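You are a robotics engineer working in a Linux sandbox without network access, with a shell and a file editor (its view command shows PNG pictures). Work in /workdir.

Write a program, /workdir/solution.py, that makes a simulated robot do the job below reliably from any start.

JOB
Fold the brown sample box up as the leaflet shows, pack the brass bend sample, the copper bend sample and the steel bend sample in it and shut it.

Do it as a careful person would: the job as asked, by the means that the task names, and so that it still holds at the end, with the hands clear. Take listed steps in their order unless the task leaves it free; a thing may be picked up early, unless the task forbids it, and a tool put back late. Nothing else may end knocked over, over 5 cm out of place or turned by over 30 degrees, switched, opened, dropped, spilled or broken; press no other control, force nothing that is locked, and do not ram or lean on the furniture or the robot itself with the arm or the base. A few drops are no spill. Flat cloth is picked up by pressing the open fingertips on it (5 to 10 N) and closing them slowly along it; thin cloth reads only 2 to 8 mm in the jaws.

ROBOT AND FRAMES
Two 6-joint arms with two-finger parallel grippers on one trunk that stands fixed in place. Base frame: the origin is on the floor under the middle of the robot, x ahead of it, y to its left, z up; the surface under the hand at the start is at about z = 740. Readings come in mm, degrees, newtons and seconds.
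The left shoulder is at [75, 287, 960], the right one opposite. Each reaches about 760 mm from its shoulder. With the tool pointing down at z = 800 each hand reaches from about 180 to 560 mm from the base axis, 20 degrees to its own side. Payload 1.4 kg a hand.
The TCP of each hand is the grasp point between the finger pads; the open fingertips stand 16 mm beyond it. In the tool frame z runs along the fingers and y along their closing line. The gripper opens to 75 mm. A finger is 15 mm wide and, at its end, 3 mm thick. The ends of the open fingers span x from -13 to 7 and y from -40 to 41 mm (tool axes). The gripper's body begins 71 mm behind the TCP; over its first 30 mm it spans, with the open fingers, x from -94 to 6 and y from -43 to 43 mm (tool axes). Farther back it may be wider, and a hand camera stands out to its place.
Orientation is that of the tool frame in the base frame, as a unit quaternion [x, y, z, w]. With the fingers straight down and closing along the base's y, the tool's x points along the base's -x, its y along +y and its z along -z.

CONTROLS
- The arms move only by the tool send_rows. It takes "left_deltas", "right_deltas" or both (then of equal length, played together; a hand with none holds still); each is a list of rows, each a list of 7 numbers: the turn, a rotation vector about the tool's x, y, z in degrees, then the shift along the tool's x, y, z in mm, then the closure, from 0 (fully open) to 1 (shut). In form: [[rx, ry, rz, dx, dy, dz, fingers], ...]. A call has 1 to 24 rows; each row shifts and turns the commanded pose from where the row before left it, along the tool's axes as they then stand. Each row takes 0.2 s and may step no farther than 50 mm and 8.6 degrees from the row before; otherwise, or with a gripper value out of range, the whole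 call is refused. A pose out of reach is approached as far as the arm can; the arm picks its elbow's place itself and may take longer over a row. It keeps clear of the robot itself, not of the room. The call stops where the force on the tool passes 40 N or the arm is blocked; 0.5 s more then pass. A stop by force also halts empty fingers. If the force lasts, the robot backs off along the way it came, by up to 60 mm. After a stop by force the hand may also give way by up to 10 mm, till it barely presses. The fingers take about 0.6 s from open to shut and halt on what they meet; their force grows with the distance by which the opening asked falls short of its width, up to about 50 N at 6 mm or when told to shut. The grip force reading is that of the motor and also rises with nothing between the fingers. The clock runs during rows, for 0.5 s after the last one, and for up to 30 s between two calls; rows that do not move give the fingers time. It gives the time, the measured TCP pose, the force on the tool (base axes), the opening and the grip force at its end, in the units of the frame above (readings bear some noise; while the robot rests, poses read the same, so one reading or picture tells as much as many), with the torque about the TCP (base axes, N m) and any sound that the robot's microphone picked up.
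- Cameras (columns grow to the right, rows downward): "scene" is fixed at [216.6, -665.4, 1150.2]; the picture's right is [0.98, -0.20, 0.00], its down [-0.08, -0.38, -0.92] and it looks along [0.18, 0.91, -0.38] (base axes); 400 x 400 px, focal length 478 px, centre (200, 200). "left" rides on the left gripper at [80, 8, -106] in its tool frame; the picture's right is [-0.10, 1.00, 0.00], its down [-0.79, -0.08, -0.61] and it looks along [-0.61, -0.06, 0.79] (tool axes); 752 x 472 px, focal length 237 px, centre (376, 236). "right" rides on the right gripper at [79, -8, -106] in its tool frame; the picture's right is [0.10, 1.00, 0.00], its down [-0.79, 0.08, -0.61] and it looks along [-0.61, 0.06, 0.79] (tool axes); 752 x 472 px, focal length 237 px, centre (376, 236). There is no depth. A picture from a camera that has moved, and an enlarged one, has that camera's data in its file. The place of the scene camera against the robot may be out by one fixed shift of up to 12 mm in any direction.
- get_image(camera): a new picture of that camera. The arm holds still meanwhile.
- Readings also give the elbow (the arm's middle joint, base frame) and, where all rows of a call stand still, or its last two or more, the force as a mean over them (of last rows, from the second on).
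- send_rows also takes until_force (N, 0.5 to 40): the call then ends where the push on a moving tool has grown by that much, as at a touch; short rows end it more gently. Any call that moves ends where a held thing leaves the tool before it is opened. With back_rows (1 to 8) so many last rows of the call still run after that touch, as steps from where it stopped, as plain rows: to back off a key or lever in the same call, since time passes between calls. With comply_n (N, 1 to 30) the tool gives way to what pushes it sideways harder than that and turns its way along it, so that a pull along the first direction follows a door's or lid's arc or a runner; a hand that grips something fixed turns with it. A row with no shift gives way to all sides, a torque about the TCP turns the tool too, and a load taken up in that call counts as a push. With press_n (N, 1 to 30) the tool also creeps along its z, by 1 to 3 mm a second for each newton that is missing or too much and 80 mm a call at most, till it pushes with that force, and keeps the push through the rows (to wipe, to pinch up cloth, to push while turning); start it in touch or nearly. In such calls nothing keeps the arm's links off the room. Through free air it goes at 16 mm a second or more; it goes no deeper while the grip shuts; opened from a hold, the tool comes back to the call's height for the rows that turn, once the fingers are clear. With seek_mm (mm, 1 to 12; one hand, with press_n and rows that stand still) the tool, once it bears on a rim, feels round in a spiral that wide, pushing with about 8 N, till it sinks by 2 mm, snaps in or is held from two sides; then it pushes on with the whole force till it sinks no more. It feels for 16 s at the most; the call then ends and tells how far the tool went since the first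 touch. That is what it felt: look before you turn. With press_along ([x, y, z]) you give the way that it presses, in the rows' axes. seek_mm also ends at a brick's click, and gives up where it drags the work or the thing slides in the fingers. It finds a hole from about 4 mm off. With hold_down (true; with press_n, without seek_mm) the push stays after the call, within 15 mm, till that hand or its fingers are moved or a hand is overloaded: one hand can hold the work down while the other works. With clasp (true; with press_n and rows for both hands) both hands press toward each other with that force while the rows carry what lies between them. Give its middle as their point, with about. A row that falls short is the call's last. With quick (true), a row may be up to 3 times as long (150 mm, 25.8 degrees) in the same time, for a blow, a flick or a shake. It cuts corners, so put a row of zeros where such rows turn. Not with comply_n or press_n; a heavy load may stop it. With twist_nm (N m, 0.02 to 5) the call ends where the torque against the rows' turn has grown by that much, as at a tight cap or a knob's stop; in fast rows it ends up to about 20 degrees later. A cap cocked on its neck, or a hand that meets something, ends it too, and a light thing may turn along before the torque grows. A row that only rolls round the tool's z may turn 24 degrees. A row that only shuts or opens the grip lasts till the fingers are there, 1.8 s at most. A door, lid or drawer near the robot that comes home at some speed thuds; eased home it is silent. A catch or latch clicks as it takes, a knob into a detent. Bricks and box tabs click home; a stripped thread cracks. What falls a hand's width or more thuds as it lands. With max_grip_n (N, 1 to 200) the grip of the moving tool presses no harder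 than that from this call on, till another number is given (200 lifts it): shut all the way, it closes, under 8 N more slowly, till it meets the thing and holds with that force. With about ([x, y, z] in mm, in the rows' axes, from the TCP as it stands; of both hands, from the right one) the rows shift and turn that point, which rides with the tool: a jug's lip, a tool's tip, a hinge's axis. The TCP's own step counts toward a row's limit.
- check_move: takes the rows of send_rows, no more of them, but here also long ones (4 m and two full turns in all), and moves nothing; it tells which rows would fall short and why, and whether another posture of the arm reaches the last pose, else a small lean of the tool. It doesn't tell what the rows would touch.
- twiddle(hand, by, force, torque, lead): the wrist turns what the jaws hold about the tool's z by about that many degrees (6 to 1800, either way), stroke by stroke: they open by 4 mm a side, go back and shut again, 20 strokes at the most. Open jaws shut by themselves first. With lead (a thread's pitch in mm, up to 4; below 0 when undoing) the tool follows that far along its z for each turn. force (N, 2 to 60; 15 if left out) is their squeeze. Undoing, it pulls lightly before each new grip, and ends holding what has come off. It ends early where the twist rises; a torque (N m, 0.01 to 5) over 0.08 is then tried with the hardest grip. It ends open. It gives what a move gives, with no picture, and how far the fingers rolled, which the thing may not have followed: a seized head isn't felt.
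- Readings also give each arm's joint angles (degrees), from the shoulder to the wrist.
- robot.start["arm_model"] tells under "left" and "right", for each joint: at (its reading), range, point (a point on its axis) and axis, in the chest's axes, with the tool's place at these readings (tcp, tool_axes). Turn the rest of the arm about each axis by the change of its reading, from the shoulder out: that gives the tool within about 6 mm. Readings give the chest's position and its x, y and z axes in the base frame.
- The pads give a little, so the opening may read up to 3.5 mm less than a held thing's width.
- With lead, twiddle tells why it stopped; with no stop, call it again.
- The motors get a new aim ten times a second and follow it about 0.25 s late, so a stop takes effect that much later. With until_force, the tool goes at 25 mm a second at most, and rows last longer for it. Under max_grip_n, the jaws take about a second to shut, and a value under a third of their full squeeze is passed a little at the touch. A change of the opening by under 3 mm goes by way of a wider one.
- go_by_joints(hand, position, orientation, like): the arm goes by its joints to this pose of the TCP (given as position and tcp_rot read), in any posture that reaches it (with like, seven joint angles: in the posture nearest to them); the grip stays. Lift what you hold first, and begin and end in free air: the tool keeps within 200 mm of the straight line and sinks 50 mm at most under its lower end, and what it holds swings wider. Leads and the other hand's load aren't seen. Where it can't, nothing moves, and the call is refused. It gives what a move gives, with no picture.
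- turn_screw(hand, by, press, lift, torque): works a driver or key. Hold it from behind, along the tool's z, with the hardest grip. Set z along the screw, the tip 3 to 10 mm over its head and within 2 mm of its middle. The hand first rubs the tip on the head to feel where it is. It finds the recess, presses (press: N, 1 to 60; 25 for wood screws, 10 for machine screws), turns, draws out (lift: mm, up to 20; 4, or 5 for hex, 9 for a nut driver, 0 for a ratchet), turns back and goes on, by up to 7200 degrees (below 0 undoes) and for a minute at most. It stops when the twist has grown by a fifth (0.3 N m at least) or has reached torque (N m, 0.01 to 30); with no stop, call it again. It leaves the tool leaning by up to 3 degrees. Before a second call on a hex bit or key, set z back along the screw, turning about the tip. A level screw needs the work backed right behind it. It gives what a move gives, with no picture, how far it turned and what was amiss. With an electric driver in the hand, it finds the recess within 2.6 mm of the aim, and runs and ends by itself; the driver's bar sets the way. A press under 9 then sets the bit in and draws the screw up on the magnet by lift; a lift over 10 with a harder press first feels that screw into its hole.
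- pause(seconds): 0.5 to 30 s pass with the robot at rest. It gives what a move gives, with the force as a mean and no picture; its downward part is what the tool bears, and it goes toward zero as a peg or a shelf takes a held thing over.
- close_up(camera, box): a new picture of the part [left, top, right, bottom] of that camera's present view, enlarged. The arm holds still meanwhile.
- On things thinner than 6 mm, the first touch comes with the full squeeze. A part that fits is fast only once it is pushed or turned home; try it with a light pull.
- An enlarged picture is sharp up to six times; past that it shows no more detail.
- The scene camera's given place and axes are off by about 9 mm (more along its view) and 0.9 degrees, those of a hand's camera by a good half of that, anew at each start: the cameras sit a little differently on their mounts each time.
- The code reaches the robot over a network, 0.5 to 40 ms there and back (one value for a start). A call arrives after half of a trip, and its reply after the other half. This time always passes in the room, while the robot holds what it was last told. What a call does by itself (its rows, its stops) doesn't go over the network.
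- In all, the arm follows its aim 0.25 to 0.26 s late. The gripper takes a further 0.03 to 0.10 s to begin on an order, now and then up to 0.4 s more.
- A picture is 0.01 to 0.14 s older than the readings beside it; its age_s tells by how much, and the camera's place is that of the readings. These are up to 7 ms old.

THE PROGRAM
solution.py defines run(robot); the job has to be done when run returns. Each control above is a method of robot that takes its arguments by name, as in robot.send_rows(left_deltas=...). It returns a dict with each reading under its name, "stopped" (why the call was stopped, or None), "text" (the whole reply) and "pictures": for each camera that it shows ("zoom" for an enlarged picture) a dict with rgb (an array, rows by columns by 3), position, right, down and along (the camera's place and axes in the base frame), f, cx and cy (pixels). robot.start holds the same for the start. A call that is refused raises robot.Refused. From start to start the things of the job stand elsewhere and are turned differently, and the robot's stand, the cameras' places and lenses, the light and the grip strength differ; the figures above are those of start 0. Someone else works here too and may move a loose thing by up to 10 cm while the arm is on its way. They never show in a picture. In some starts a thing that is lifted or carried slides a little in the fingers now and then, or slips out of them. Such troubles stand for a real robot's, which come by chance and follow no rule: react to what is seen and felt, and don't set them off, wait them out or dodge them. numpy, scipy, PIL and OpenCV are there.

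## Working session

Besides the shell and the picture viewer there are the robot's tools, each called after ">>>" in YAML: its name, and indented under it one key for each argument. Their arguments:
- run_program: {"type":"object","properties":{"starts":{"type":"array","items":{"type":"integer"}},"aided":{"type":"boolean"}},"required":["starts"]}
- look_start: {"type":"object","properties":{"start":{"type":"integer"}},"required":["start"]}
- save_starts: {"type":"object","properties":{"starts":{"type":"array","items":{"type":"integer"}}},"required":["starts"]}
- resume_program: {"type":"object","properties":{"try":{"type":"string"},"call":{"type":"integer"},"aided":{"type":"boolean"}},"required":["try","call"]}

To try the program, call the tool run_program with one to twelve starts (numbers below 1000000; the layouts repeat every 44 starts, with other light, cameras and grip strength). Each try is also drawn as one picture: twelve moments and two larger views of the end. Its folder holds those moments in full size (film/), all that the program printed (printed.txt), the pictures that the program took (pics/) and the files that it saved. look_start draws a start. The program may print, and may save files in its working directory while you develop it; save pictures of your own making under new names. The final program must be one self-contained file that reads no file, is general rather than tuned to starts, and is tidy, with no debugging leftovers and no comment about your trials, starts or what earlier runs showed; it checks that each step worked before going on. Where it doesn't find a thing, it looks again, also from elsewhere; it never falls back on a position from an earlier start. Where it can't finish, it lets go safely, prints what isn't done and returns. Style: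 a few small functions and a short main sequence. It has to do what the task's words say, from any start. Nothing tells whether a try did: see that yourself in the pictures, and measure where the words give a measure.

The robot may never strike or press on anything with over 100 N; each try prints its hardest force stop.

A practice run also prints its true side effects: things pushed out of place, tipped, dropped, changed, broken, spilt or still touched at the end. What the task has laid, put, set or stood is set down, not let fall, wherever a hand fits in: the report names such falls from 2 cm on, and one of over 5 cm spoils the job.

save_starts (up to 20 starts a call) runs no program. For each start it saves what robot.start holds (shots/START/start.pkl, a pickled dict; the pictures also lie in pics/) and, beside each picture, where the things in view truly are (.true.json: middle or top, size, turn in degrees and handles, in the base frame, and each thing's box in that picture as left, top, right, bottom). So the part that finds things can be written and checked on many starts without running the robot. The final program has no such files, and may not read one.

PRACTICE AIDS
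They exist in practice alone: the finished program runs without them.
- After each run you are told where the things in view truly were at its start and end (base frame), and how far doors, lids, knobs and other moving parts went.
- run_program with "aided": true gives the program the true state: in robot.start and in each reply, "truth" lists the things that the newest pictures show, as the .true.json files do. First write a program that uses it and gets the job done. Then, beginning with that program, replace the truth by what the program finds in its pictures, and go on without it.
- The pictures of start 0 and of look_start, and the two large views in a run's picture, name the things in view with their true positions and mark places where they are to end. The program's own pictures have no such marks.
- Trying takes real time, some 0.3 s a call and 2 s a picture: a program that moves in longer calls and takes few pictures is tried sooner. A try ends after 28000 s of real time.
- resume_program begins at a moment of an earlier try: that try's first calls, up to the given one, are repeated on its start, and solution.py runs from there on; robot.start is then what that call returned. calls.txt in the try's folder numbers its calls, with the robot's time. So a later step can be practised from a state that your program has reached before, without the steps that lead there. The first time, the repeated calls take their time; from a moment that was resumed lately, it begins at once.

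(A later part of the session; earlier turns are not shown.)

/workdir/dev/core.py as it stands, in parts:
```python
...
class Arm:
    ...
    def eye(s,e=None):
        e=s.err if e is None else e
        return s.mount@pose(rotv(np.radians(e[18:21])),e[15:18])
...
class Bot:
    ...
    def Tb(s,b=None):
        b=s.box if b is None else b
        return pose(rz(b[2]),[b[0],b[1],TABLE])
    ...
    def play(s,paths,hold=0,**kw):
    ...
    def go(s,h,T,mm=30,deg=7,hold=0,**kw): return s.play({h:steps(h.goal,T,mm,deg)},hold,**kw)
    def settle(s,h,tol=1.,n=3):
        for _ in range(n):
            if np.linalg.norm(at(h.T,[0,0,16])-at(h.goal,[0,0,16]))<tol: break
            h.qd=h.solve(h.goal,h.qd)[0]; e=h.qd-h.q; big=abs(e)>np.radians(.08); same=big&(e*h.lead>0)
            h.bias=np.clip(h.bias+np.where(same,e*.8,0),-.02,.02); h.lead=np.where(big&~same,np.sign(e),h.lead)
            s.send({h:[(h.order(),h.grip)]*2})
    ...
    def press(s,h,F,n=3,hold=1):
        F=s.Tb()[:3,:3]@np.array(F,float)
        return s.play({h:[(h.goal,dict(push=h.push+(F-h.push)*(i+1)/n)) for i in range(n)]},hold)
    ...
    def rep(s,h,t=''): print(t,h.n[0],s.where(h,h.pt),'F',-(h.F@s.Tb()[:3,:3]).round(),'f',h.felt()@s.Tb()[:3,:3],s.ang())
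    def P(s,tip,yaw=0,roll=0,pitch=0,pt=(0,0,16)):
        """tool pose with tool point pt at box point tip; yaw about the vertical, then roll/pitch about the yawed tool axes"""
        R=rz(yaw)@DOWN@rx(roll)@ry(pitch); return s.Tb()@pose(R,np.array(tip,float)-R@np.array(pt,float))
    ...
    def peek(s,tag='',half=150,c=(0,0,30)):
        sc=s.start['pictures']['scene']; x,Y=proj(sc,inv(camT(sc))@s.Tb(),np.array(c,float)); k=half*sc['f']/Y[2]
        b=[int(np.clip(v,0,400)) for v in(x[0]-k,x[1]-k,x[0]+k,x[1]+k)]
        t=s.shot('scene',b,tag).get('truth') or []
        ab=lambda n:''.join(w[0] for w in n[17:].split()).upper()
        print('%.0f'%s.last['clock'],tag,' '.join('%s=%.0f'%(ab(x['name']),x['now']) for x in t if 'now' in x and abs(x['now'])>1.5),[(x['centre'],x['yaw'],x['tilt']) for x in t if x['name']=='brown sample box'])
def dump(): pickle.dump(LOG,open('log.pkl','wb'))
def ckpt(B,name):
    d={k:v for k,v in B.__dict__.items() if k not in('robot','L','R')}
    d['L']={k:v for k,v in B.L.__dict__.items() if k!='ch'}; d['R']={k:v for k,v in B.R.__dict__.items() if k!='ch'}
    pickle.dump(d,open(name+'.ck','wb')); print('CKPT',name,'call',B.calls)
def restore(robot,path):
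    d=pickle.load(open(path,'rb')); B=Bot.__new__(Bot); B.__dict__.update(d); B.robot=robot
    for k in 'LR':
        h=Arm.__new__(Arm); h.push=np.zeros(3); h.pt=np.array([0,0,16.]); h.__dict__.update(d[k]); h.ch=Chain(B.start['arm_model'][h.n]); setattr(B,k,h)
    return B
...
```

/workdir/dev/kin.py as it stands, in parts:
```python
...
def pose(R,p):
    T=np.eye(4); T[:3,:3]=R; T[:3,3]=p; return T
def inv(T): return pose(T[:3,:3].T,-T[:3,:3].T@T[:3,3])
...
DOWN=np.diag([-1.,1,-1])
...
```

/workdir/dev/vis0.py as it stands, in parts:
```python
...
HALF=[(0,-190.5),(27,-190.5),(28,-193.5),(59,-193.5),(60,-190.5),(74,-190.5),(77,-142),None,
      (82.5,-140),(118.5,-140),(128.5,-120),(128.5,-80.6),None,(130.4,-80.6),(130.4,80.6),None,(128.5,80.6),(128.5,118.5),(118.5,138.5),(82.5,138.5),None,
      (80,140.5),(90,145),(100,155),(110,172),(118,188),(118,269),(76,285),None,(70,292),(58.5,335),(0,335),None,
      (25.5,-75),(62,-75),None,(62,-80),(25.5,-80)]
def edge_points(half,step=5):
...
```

>>> resume_program:
  try: "027_start13"
  call: 139
  aided: true

```text
start 13: the program ran to its end; ended at 167 s after 26 calls; force stops 0; side effects: sample box is still touched; picture: runs/028_start13/film.png
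truly, at the start (base frame, mm): brown sample box middle [410.0, 108.0, 742.0], turned -9.0 degrees; brass bend sample middle [328.0, -221.0, 749.0], turned 119.0 degrees; brown sample box inside top [411.0, 110.0, 743.0], turned -9.0 degrees; copper bend sample middle [410.0, -242.0, 749.0], turned 131.0 degrees; steel bend sample middle [470.0, -155.0, 749.0], turned -16.0 degrees; brown sample box left front ear middle [289.0, 16.0, 742.0], turned to 0.0 degrees (shut 90.0, open 0.0); brown sample box left side middle [307.0, 125.0, 742.0], turned to -0.0 degrees (shut 90.0, open 0.0); brown sample box front wall middle [393.0, 0.0, 742.0], turned to 0.0 degrees (shut 90.0, open 0.0); brown sample box wall top middle [388.0, -29.0, 742.0], turned to 0.0 degrees (shut 90.0, open 0.0); brown sample box inner wall middle [383.0, -57.0, 742.0], turned to 0.0 degrees (shut 90.0, open 0.0); brown sample box left back ear middle [325.0, 233.0, 742.0], turned to -0.0 degrees (shut 90.0, open 0.0); brown sample box back wall middle [428.0, 216.0, 742.0], turned to -0.1 degrees (shut 90.0, open 0.0); brown sample box right front ear middle [496.0, -17.0, 742.0], turned to 0.0 degrees (shut 90.0, open 0.0); brown sample box right side middle [514.0, 91.0, 742.0], turned to -0.0 degrees (shut 90.0, open 0.0); brown sample box left lid wing middle [353.0, 338.0, 741.0], turned to 0.0 degrees (shut 90.0, open 0.0); brown sample box right back ear middle [531.0, 199.0, 742.0], turned to -0.0 degrees (shut 90.0, open 0.0)
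truly, at the end (base frame, mm): brown sample box middle [404.0, 51.0, 741.0], turned -9.0 degrees; brass bend sample middle [328.0, -221.0, 749.0], turned 119.0 degrees; brown sample box inside top [405.0, 53.0, 743.0], turned -9.0 degrees; copper bend sample middle [410.0, -242.0, 749.0], turned 131.0 degrees; steel bend sample middle [472.0, -156.0, 749.0], turned -15.0 degrees; brown sample box inner wall middle [381.0, -103.0, 782.0], turned to 1.4 degrees (shut 90.0, open 0.0); brown sample box wall top middle [384.0, -79.0, 767.0], turned to 1.4 degrees (shut 90.0, open 0.0); brown sample box back wall middle [421.0, 160.0, 741.0], turned to 0.1 degrees (shut 90.0, open 0.0); brown sample box left side middle [301.0, 67.0, 742.0], turned to 0.3 degrees (shut 90.0, open 0.0); brown sample box front wall middle [388.0, -54.0, 754.0], turned to 28.3 degrees (shut 90.0, open 0.0); brown sample box right side middle [508.0, 36.0, 742.0], turned to 0.2 degrees (shut 90.0, open 0.0); brown sample box left back ear middle [318.0, 175.0, 742.0], turned to 0.1 degrees (shut 90.0, open 0.0); brown sample box right back ear middle [524.0, 144.0, 742.0], turned to 0.3 degrees (shut 90.0, open 0.0); brown sample box left front ear middle [284.0, -42.0, 742.0], turned to 0.1 degrees (shut 90.0, open 0.0); brown sample box right front ear middle [491.0, -73.0, 742.0], turned to 0.1 degrees (shut 90.0, open 0.0); brown sample box lid middle [437.0, 263.0, 742.0], turned to -0.0 degrees (shut 90.0, open 0.0)
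truly, parts that move: brown sample box left front ear turns from 90 (shut) to 0 (open) degrees: 0 at the start, 0 to 0.1 on the way, 0.1 at the end; brown sample box left side turns from 90 (shut) to 0 (open) degrees: -0 at the start, -0 to 0.3 on the way, 0.3 at the end; brown sample box front wall turns from 90 (shut) to 0 (open) degrees: 0 at the start, 0 to 60 on the way, 28.3 at the end; brown sample box wall top turns from 90 (shut) to 0 (open) degrees: 0 at the start, 0 to 6.7 on the way, 1.4 at the end; brown sample box inner wall turns from 90 (shut) to 0 (open) degrees: 0 at the start, 0 to 5.7 on the way, 1.4 at the end; brown sample box left back ear turns from 90 (shut) to 0 (open) degrees: -0 at the start, -0 to 0.1 on the way, 0.1 at the end; brown sample box back wall turns from 90 (shut) to 0 (open) degrees: -0.1 at the start, -0.1 to 0.1 on the way, 0.1 at the end; brown sample box right front ear turns from 90 (shut) to 0 (open) degrees: 0 at the start, 0 to 0.1 on the way, 0.1 at the end
a r [   0.  -185.2    1.2] F [-3.  0.  2.] f [0.4 0.9 2.5] IW=1.5 WT=1.9 FW=4.3
b r [   0.4 -184.4    3.5] F [-3.  1.  2.] f [0.5 0.6 2.7] IW=2.0 WT=2.4 FW=5.1
c r [   0.9 -180.9    6.1] F [-1.  0. -0.] f [0.3 0.  2.3] IW=2.5 WT=3.0 FW=6.4
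d r [  -0.4 -165.9    7.6] F [ 1.  3. -2.] f [-0.1  2.5 -0.4] IW=4.0 WT=4.7 FW=8.7
143 in IW=4 WT=5 FW=9 [([404.0, 51.0, 741.0], -9.0, 0)]
CKPT in call 148
15 r [  -0.1 -159.5   15.7] F [-1.  1.  2.] f [-0.   1.6  1. ] IW=5.5 WT=6.4 FW=12
25 r [   0.7 -153.7   28.5] F [-1.  2.  3.] f [-0.2  1.2  1.4] IW=5.7 WT=6.7 FW=21
35 r [   0.7 -147.1   40.8] F [-0.  2.  4.] f [0.2 2.5 0.8] IW=5.6 WT=6.7 FW=31
45 r [   1.  -134.1   55.3] F [1. 2. 2.] f [ 0.1  2.7 -1. ] IW=4.5 WT=5.7 FW=46
60 r [  -0.4 -121.1   71.4] F [ 4.  9. -3.] f [ 0.1  5.9 -6.1] IW=3.9 WT=4.8 FW=60
151 up IW=4 WT=5 FW=60 [([404.0, 51.0, 741.0], -9.0, 0)]
CKPT up call 159
off r [   1.  -216.2   14.7] F [-1. -1.  2.] f [ 0.1 -1.2  1.8] IW=1.4 WT=1.4 FW=28
156 later FW=28 [([404.0, 51.0, 741.0], -9.0, 0)]
```

```bash
cd /workdir
cat > dev/e10.py <<'E'
def run(robot):
    np.set_printoptions(precision=1,suppress=True,linewidth=200)
    B=restore(robot,'/workdir/runs/010_start13/pushed.ck'); L,R=B.L,B.R; P,N,_=edge_points(HALF); up=lambda T,z:pose(np.eye(3),[0,0,z])@T
    try:
        B.press(L,(0,0,0)); B.go(L,B.P((-140,30,30),-90,-20,0,L.pt)); B.press(R,(0,0,0)); B.go(R,up(R.goal,40)); B.go(R,pose(DOWN,[330,-250,900]))
        L.pt=np.array([0,37.5,16]); sp=lambda z,roll=-2.3:B.P((-60,0,z),-90,roll,0,L.pt)
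        B.go(L,sp(15),hold=1); B.settle(L); B.go(L,sp(3),mm=4); B.press(L,(0,0,-26),6); B.rep(L,'press'); ckpt(B,'press')
        L.grip=1; r=B.play({L:[L.goal]*6},max_grip_n=12); B.rep(L,'shut'); print(L.gap,r['left_gripper_force']); B.peek('shut',70,(-90,0,20))
        for a in(2,6,10,15,20,25,30,35,40):
            L.pt=np.array([0,L.gap/2,16]); B.go(L,sp(3,a),deg=1); r=B.last; z=(inv(B.Tb())@L.T)[:3,2]; B.rep(L,'%d %.0f %.1f %.0f'%(a,np.degrees(np.arctan2(-z[0],-z[2])),L.gap,r['left_gripper_force']))
            if L.gap<30: break
        B.peek('up',70,(-90,0,20)); ckpt(B,'up')
    except RuntimeError as e: print(e)
    finally: dump()
E
sh dev/mk e10
```

```text
(no output)
```

>>> resume_program:
  try: "010_start13"
  call: 63
  aided: true

```text
start 13: the program ran to its end; ended at 115 s after 32 calls; force stops 0; side effects: sample box is still touched; picture: runs/029_start13/film.png
truly, at the start (base frame, mm): brown sample box middle [410.0, 108.0, 742.0], turned -9.0 degrees; brass bend sample middle [328.0, -221.0, 749.0], turned 119.0 degrees; brown sample box inside top [411.0, 110.0, 743.0], turned -9.0 degrees; copper bend sample middle [410.0, -242.0, 749.0], turned 131.0 degrees; steel bend sample middle [470.0, -155.0, 749.0], turned -16.0 degrees; brown sample box left front ear middle [289.0, 16.0, 742.0], turned to 0.0 degrees (shut 90.0, open 0.0); brown sample box left side middle [307.0, 125.0, 742.0], turned to -0.0 degrees (shut 90.0, open 0.0); brown sample box front wall middle [393.0, 0.0, 742.0], turned to 0.0 degrees (shut 90.0, open 0.0); brown sample box wall top middle [388.0, -29.0, 742.0], turned to 0.0 degrees (shut 90.0, open 0.0); brown sample box inner wall middle [383.0, -57.0, 742.0], turned to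 0.0 degrees (shut 90.0, open 0.0); brown sample box left back ear middle [325.0, 233.0, 742.0], turned to -0.0 degrees (shut 90.0, open 0.0); brown sample box back wall middle [428.0, 216.0, 742.0], turned to -0.1 degrees (shut 90.0, open 0.0); brown sample box right front ear middle [496.0, -17.0, 742.0], turned to 0.0 degrees (shut 90.0, open 0.0); brown sample box right side middle [514.0, 91.0, 742.0], turned to -0.0 degrees (shut 90.0, open 0.0); brown sample box left lid wing middle [353.0, 338.0, 741.0], turned to 0.0 degrees (shut 90.0, open 0.0); brown sample box right back ear middle [531.0, 199.0, 742.0], turned to -0.0 degrees (shut 90.0, open 0.0)
truly, at the end (base frame, mm): brown sample box middle [399.0, 50.0, 741.0], turned -9.0 degrees; brass bend sample middle [328.0, -221.0, 749.0], turned 119.0 degrees; brown sample box inside top [400.0, 52.0, 743.0], turned -9.0 degrees; copper bend sample middle [410.0, -242.0, 749.0], turned 131.0 degrees; steel bend sample middle [472.0, -156.0, 749.0], turned -15.0 degrees; brown sample box left side middle [296.0, 67.0, 743.0], turned to 4.5 degrees (shut 90.0, open 0.0); brown sample box left front ear middle [279.0, -41.0, 744.0], turned to 0.2 degrees (shut 90.0, open 0.0); brown sample box left back ear middle [314.0, 175.0, 743.0], turned to 0.1 degrees (shut 90.0, open 0.0); brown sample box front wall middle [382.0, -58.0, 742.0], turned to 0.1 degrees (shut 90.0, open 0.0); brown sample box back wall middle [417.0, 159.0, 741.0], turned to 0.1 degrees (shut 90.0, open 0.0); brown sample box wall top middle [377.0, -87.0, 742.0], turned to 0.0 degrees (shut 90.0, open 0.0); brown sample box right side middle [503.0, 33.0, 742.0], turned to 0.2 degrees (shut 90.0, open 0.0); brown sample box inner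 wall middle [372.0, -115.0, 742.0], turned to 0.0 degrees (shut 90.0, open 0.0); brown sample box right front ear middle [485.0, -75.0, 742.0], turned to 0.2 degrees (shut 90.0, open 0.0); brown sample box right back ear middle [520.0, 141.0, 742.0], turned to 0.3 degrees (shut 90.0, open 0.0); brown sample box left lid wing middle [342.0, 280.0, 742.0], turned to 0.1 degrees (shut 90.0, open 0.0)
truly, parts that move: brown sample box left front ear turns from 90 (shut) to 0 (open) degrees: 0 at the start, 0 to 0.2 on the way, 0.2 at the end; brown sample box left side turns from 90 (shut) to 0 (open) degrees: -0 at the start, -0 to 16.6 on the way, 4.5 at the end; brown sample box front wall turns from 90 (shut) to 0 (open) degrees: 0 at the start, 0 to 0.1 on the way, 0.1 at the end; brown sample box wall top turns from 90 (shut) to 0 (open) degrees: 0 at the start, 0 to 0 on the way, 0 at the end; brown sample box inner wall turns from 90 (shut) to 0 (open) degrees: 0 at the start, 0 to 0 on the way, 0 at the end; brown sample box left back ear turns from 90 (shut) to 0 (open) degrees: -0 at the start, -0 to 0.1 on the way, 0.1 at the end; brown sample box back wall turns from 90 (shut) to 0 (open) degrees: -0.1 at the start, -0.1 to 0.1 on the way, 0.1 at the end; brown sample box right front ear turns from 90 (shut) to 0 (open) degrees: 0 at the start, 0 to 0.2 on the way, 0.2 at the end
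press l [-66.4  -1.   -3.4] F [ -0.   3. -25.] f [ -0.3   0.8 -24.8] 
CKPT press call 81
shut l [-64.   -1.1  -3.4] F [ -1.   2. -25.] f [ -0.7   0.7 -24. ] 
67.8 8.1
106 shut  [([404.0, 51.0, 741.0], -9.0, 0)]
2 3 67.5 15 l [-65.6  -1.3  -2.6] F [  1.   2. -22.] f [  0.4   1.4 -28.7] LS=6.3
6 6 67.0 13 l [-63.   -2.6  -1.9] F [  3.   2. -24.] f [ -0.1   1.1 -26.9] LS=11
10 10 66.5 10 l [-62.2  -2.8  -1.7] F [  2.   0. -23.] f [ -0.1   1.1 -26.9] LS=17
15 15 60.2 0 l [-59.1  -2.9  -2.1] F [  2.   2. -24.] f [ -0.3   0.7 -25.7] LS=4.5
20 18 28.5 0 l [-50.1  -4.2  -6.3] F [  0.   1. -22.] f [ -0.7   0.1 -23.5] LS=4.5
115 up LS=4 [([399.0, 50.0, 741.0], -9.0, 0)]
CKPT up call 95
```

```bash
cd /workdir
cat > dev/e10.py <<'E'
def run(robot):
    np.set_printoptions(precision=1,suppress=True,linewidth=200)
    B=restore(robot,'/workdir/runs/029_start13/press.ck'); L,R=B.L,B.R; P,N,_=edge_points(HALF); up=lambda T,z:pose(np.eye(3),[0,0,z])@T
    try:
        sp=lambda z,roll=-2.3:B.P((-60,0,z),-90,roll,0,L.pt)
        for S,angs in((16,(2,6,10,13,16)),(14,(5,10,15,20,25,30,35,40))):
            L.grip=1; r=B.play({L:[L.goal]*6},max_grip_n=S); B.rep(L,'shut %.1f %.0f'%(L.gap,r['left_gripper_force'])); g0=L.gap
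            for a in angs:
                B.go(L,sp(3,a),deg=1); r=B.last; z=(inv(B.Tb())@L.T)[:3,2]; B.rep(L,'%d %.0f %.1f %.0f'%(a,np.degrees(np.arctan2(-z[0],-z[2])),L.gap,r['left_gripper_force']))
                if r['left_gripper_force']<3: break
            B.peek('up',70,(-90,0,20)); L.grip=0; B.press(L,(0,0,0),5); B.go(L,sp(10,a)); B.rep(L,'open')
            if S==16: B.go(L,sp(10,-2.3),hold=1); B.go(L,sp(3),mm=4); B.press(L,(0,0,-24),6); ckpt(B,'press')
        ckpt(B,'up')
    except RuntimeError as e: print(e)
    finally: dump()
E
sh dev/mk e10
```

```text
(no output)
```

>>> resume_program:
  try: "029_start13"
  call: 81
  aided: true

```text
start 13: the program ran to its end; ended at 140 s after 40 calls; force stops 0; side effects: none; picture: runs/030_start13/film.png
truly, at the start (base frame, mm): brown sample box middle [410.0, 108.0, 742.0], turned -9.0 degrees; brass bend sample middle [328.0, -221.0, 749.0], turned 119.0 degrees; brown sample box inside top [411.0, 110.0, 743.0], turned -9.0 degrees; copper bend sample middle [410.0, -242.0, 749.0], turned 131.0 degrees; steel bend sample middle [470.0, -155.0, 749.0], turned -16.0 degrees; brown sample box left front ear middle [289.0, 16.0, 742.0], turned to 0.0 degrees (shut 90.0, open 0.0); brown sample box left side middle [307.0, 125.0, 742.0], turned to -0.0 degrees (shut 90.0, open 0.0); brown sample box front wall middle [393.0, 0.0, 742.0], turned to 0.0 degrees (shut 90.0, open 0.0); brown sample box wall top middle [388.0, -29.0, 742.0], turned to 0.0 degrees (shut 90.0, open 0.0); brown sample box inner wall middle [383.0, -57.0, 742.0], turned to 0.0 degrees (shut 90.0, open 0.0); brown sample box left back ear middle [325.0, 233.0, 742.0], turned to -0.0 degrees (shut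 90.0, open 0.0); brown sample box back wall middle [428.0, 216.0, 742.0], turned to -0.1 degrees (shut 90.0, open 0.0); brown sample box right front ear middle [496.0, -17.0, 742.0], turned to 0.0 degrees (shut 90.0, open 0.0); brown sample box right side middle [514.0, 91.0, 742.0], turned to -0.0 degrees (shut 90.0, open 0.0); brown sample box left lid wing middle [353.0, 338.0, 741.0], turned to 0.0 degrees (shut 90.0, open 0.0); brown sample box right back ear middle [531.0, 199.0, 742.0], turned to -0.0 degrees (shut 90.0, open 0.0)
truly, at the end (base frame, mm): brown sample box middle [401.0, 49.0, 741.0], turned -9.0 degrees; brass bend sample middle [328.0, -221.0, 749.0], turned 119.0 degrees; brown sample box inside top [401.0, 51.0, 743.0], turned -9.0 degrees; copper bend sample middle [410.0, -242.0, 749.0], turned 131.0 degrees; steel bend sample middle [472.0, -156.0, 749.0], turned -15.0 degrees; brown sample box left side middle [298.0, 66.0, 747.0], turned to 11.7 degrees (shut 90.0, open 0.0); brown sample box left front ear middle [281.0, -43.0, 747.0], turned to 0.2 degrees (shut 90.0, open 0.0); brown sample box left back ear middle [316.0, 174.0, 747.0], turned to 0.0 degrees (shut 90.0, open 0.0); brown sample box front wall middle [383.0, -59.0, 742.0], turned to 0.2 degrees (shut 90.0, open 0.0); brown sample box back wall middle [418.0, 158.0, 742.0], turned to 0.1 degrees (shut 90.0, open 0.0); brown sample box wall top middle [379.0, -88.0, 742.0], turned to -0.0 degrees (shut 90.0, open 0.0); brown sample box inner wall middle [374.0, -116.0, 742.0], turned to -0.0 degrees (shut 90.0, open 0.0); brown sample box right side middle [504.0, 32.0, 742.0], turned to 0.2 degrees (shut 90.0, open 0.0); brown sample box left lid wing middle [342.0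, 279.0, 742.0], turned to 0.1 degrees (shut 90.0, open 0.0); brown sample box right front ear middle [486.0, -76.0, 742.0], turned to 0.4 degrees (shut 90.0, open 0.0); brown sample box right back ear middle [521.0, 140.0, 742.0], turned to 0.3 degrees (shut 90.0, open 0.0)
truly, parts that move: brown sample box left front ear turns from 90 (shut) to 0 (open) degrees: 0 at the start, 0 to 0.2 on the way, 0.2 at the end; brown sample box left side turns from 90 (shut) to 0 (open) degrees: -0 at the start, -0 to 31.5 on the way, 11.7 at the end; brown sample box front wall turns from 90 (shut) to 0 (open) degrees: 0 at the start, 0 to 0.2 on the way, 0.2 at the end; brown sample box wall top turns from 90 (shut) to 0 (open) degrees: 0 at the start, 0 to 0 on the way, -0 at the end; brown sample box inner wall turns from 90 (shut) to 0 (open) degrees: 0 at the start, 0 to 0 on the way, -0 at the end; brown sample box left back ear turns from 90 (shut) to 0 (open) degrees: -0 at the start, -0 to 0.1 on the way, 0 at the end; brown sample box back wall turns from 90 (shut) to 0 (open) degrees: -0.1 at the start, -0.1 to 0.1 on the way, 0.1 at the end; brown sample box right front ear turns from 90 (shut) to 0 (open) degrees: 0 at the start, 0 to 0.4 on the way, 0.4 at the end
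shut 67.5 15 l [-63.9  -1.1  -3.6] F [  0.   1. -26.] f [ -0.8   0.6 -23.7] 
2 2 67.5 14 l [-61.6  -1.8  -2.4] F [  1.   2. -22.] f [ -0.2   0.9 -26.9] LS=5.5
6 6 67.0 15 l [-60.   -2.3  -2.2] F [  2.   1. -24.] f [ -0.2   0.9 -27.2] LS=11
10 10 66.5 12 l [-58.6  -2.8  -2.5] F [  1.   1. -22.] f [ -0.4   0.8 -26.3] LS=16
13 13 66.0 13 l [-58.   -3.   -2.6] F [  1.   1. -23.] f [ -0.4   0.7 -26.3] LS=20
16 15 45.2 0 l [-51.9  -3.7  -5.3] F [ -0.   2. -22.] f [ -0.9   0.  -23.2] LS=4.5
114 up LS=4 [([401.0, 51.0, 741.0], -9.0, 0)]
open l [-61.4  -2.4  10.9] F [-1.  1.  2.] f [ 0.4  0.3 -0.3] LS=4.5
CKPT press call 104
shut 72.2 14 l [-65.1   0.7  -3. ] F [ -0.  -0. -23.] f [ -0.7   0.5 -21.7] LS=4.5
5 5 71.8 10 l [-60.6   0.6  -1.7] F [  2.   1. -22.] f [ -0.4   0.7 -24.9] LS=14
10 10 71.0 14 l [-59.1   0.1  -1.5] F [  1.   1. -22.] f [ -0.4   0.6 -24.9] LS=22
15 14 70.0 9 l [-57.7   0.4  -1.9] F [  3.   0. -22.] f [ -0.6   0.3 -23.1] LS=28
20 21 59.0 3 l [-61.9   0.3  -3.6] F [  2.   1. -22.] f [ -0.2   0.3 -22.2] LS=32
25 25 28.0 0 l [-56.6  -1.6 -10.4] F [ -0.  -0. -19.] f [ -0.2  -0.1 -18.7] LS=12
138 up LS=12 [([401.0, 49.0, 741.0], -9.0, 0)]
open l [-67.3  -1.   11.5] F [-1.  0.  1.] f [ 1.   0.5 -0.1] LS=12
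CKPT up call 121
```

```bash
cd /workdir; ls dev runs | head -80; cat dev/mk
```

```text
dev:
calprep.py
core.py
e1.py
e10.py
e2.py
e3.py
e4.py
e5.py
e6.py
e7.py
e8.py
e9.py
kin.py
lib0.py
mk
mock.py
mont.py
top.py
vis0.py
vis1.py

runs:
002_start0
003_start11
004_start13
005_start13
006_start1
006_start13
007_start13
008_start13
009_start13
010_start13
011_start13
012_start13
013_start13
014_start13
015_start13
016_start13
017_start18
018_start18
019_start18
020_start18
021_start18
022_start18
023_start18
024_start13
025_start13
026_start13
027_start13
028_start13
029_start13
030_start13
cd /workdir; cat dev/kin.py dev/vis0.py dev/vis1.py dev/core.py dev/$1.py > solution.py; [ -n "$2" ] && python3 dev/mock.py $2 | cut -c1-150 | head -${3:-15}
```

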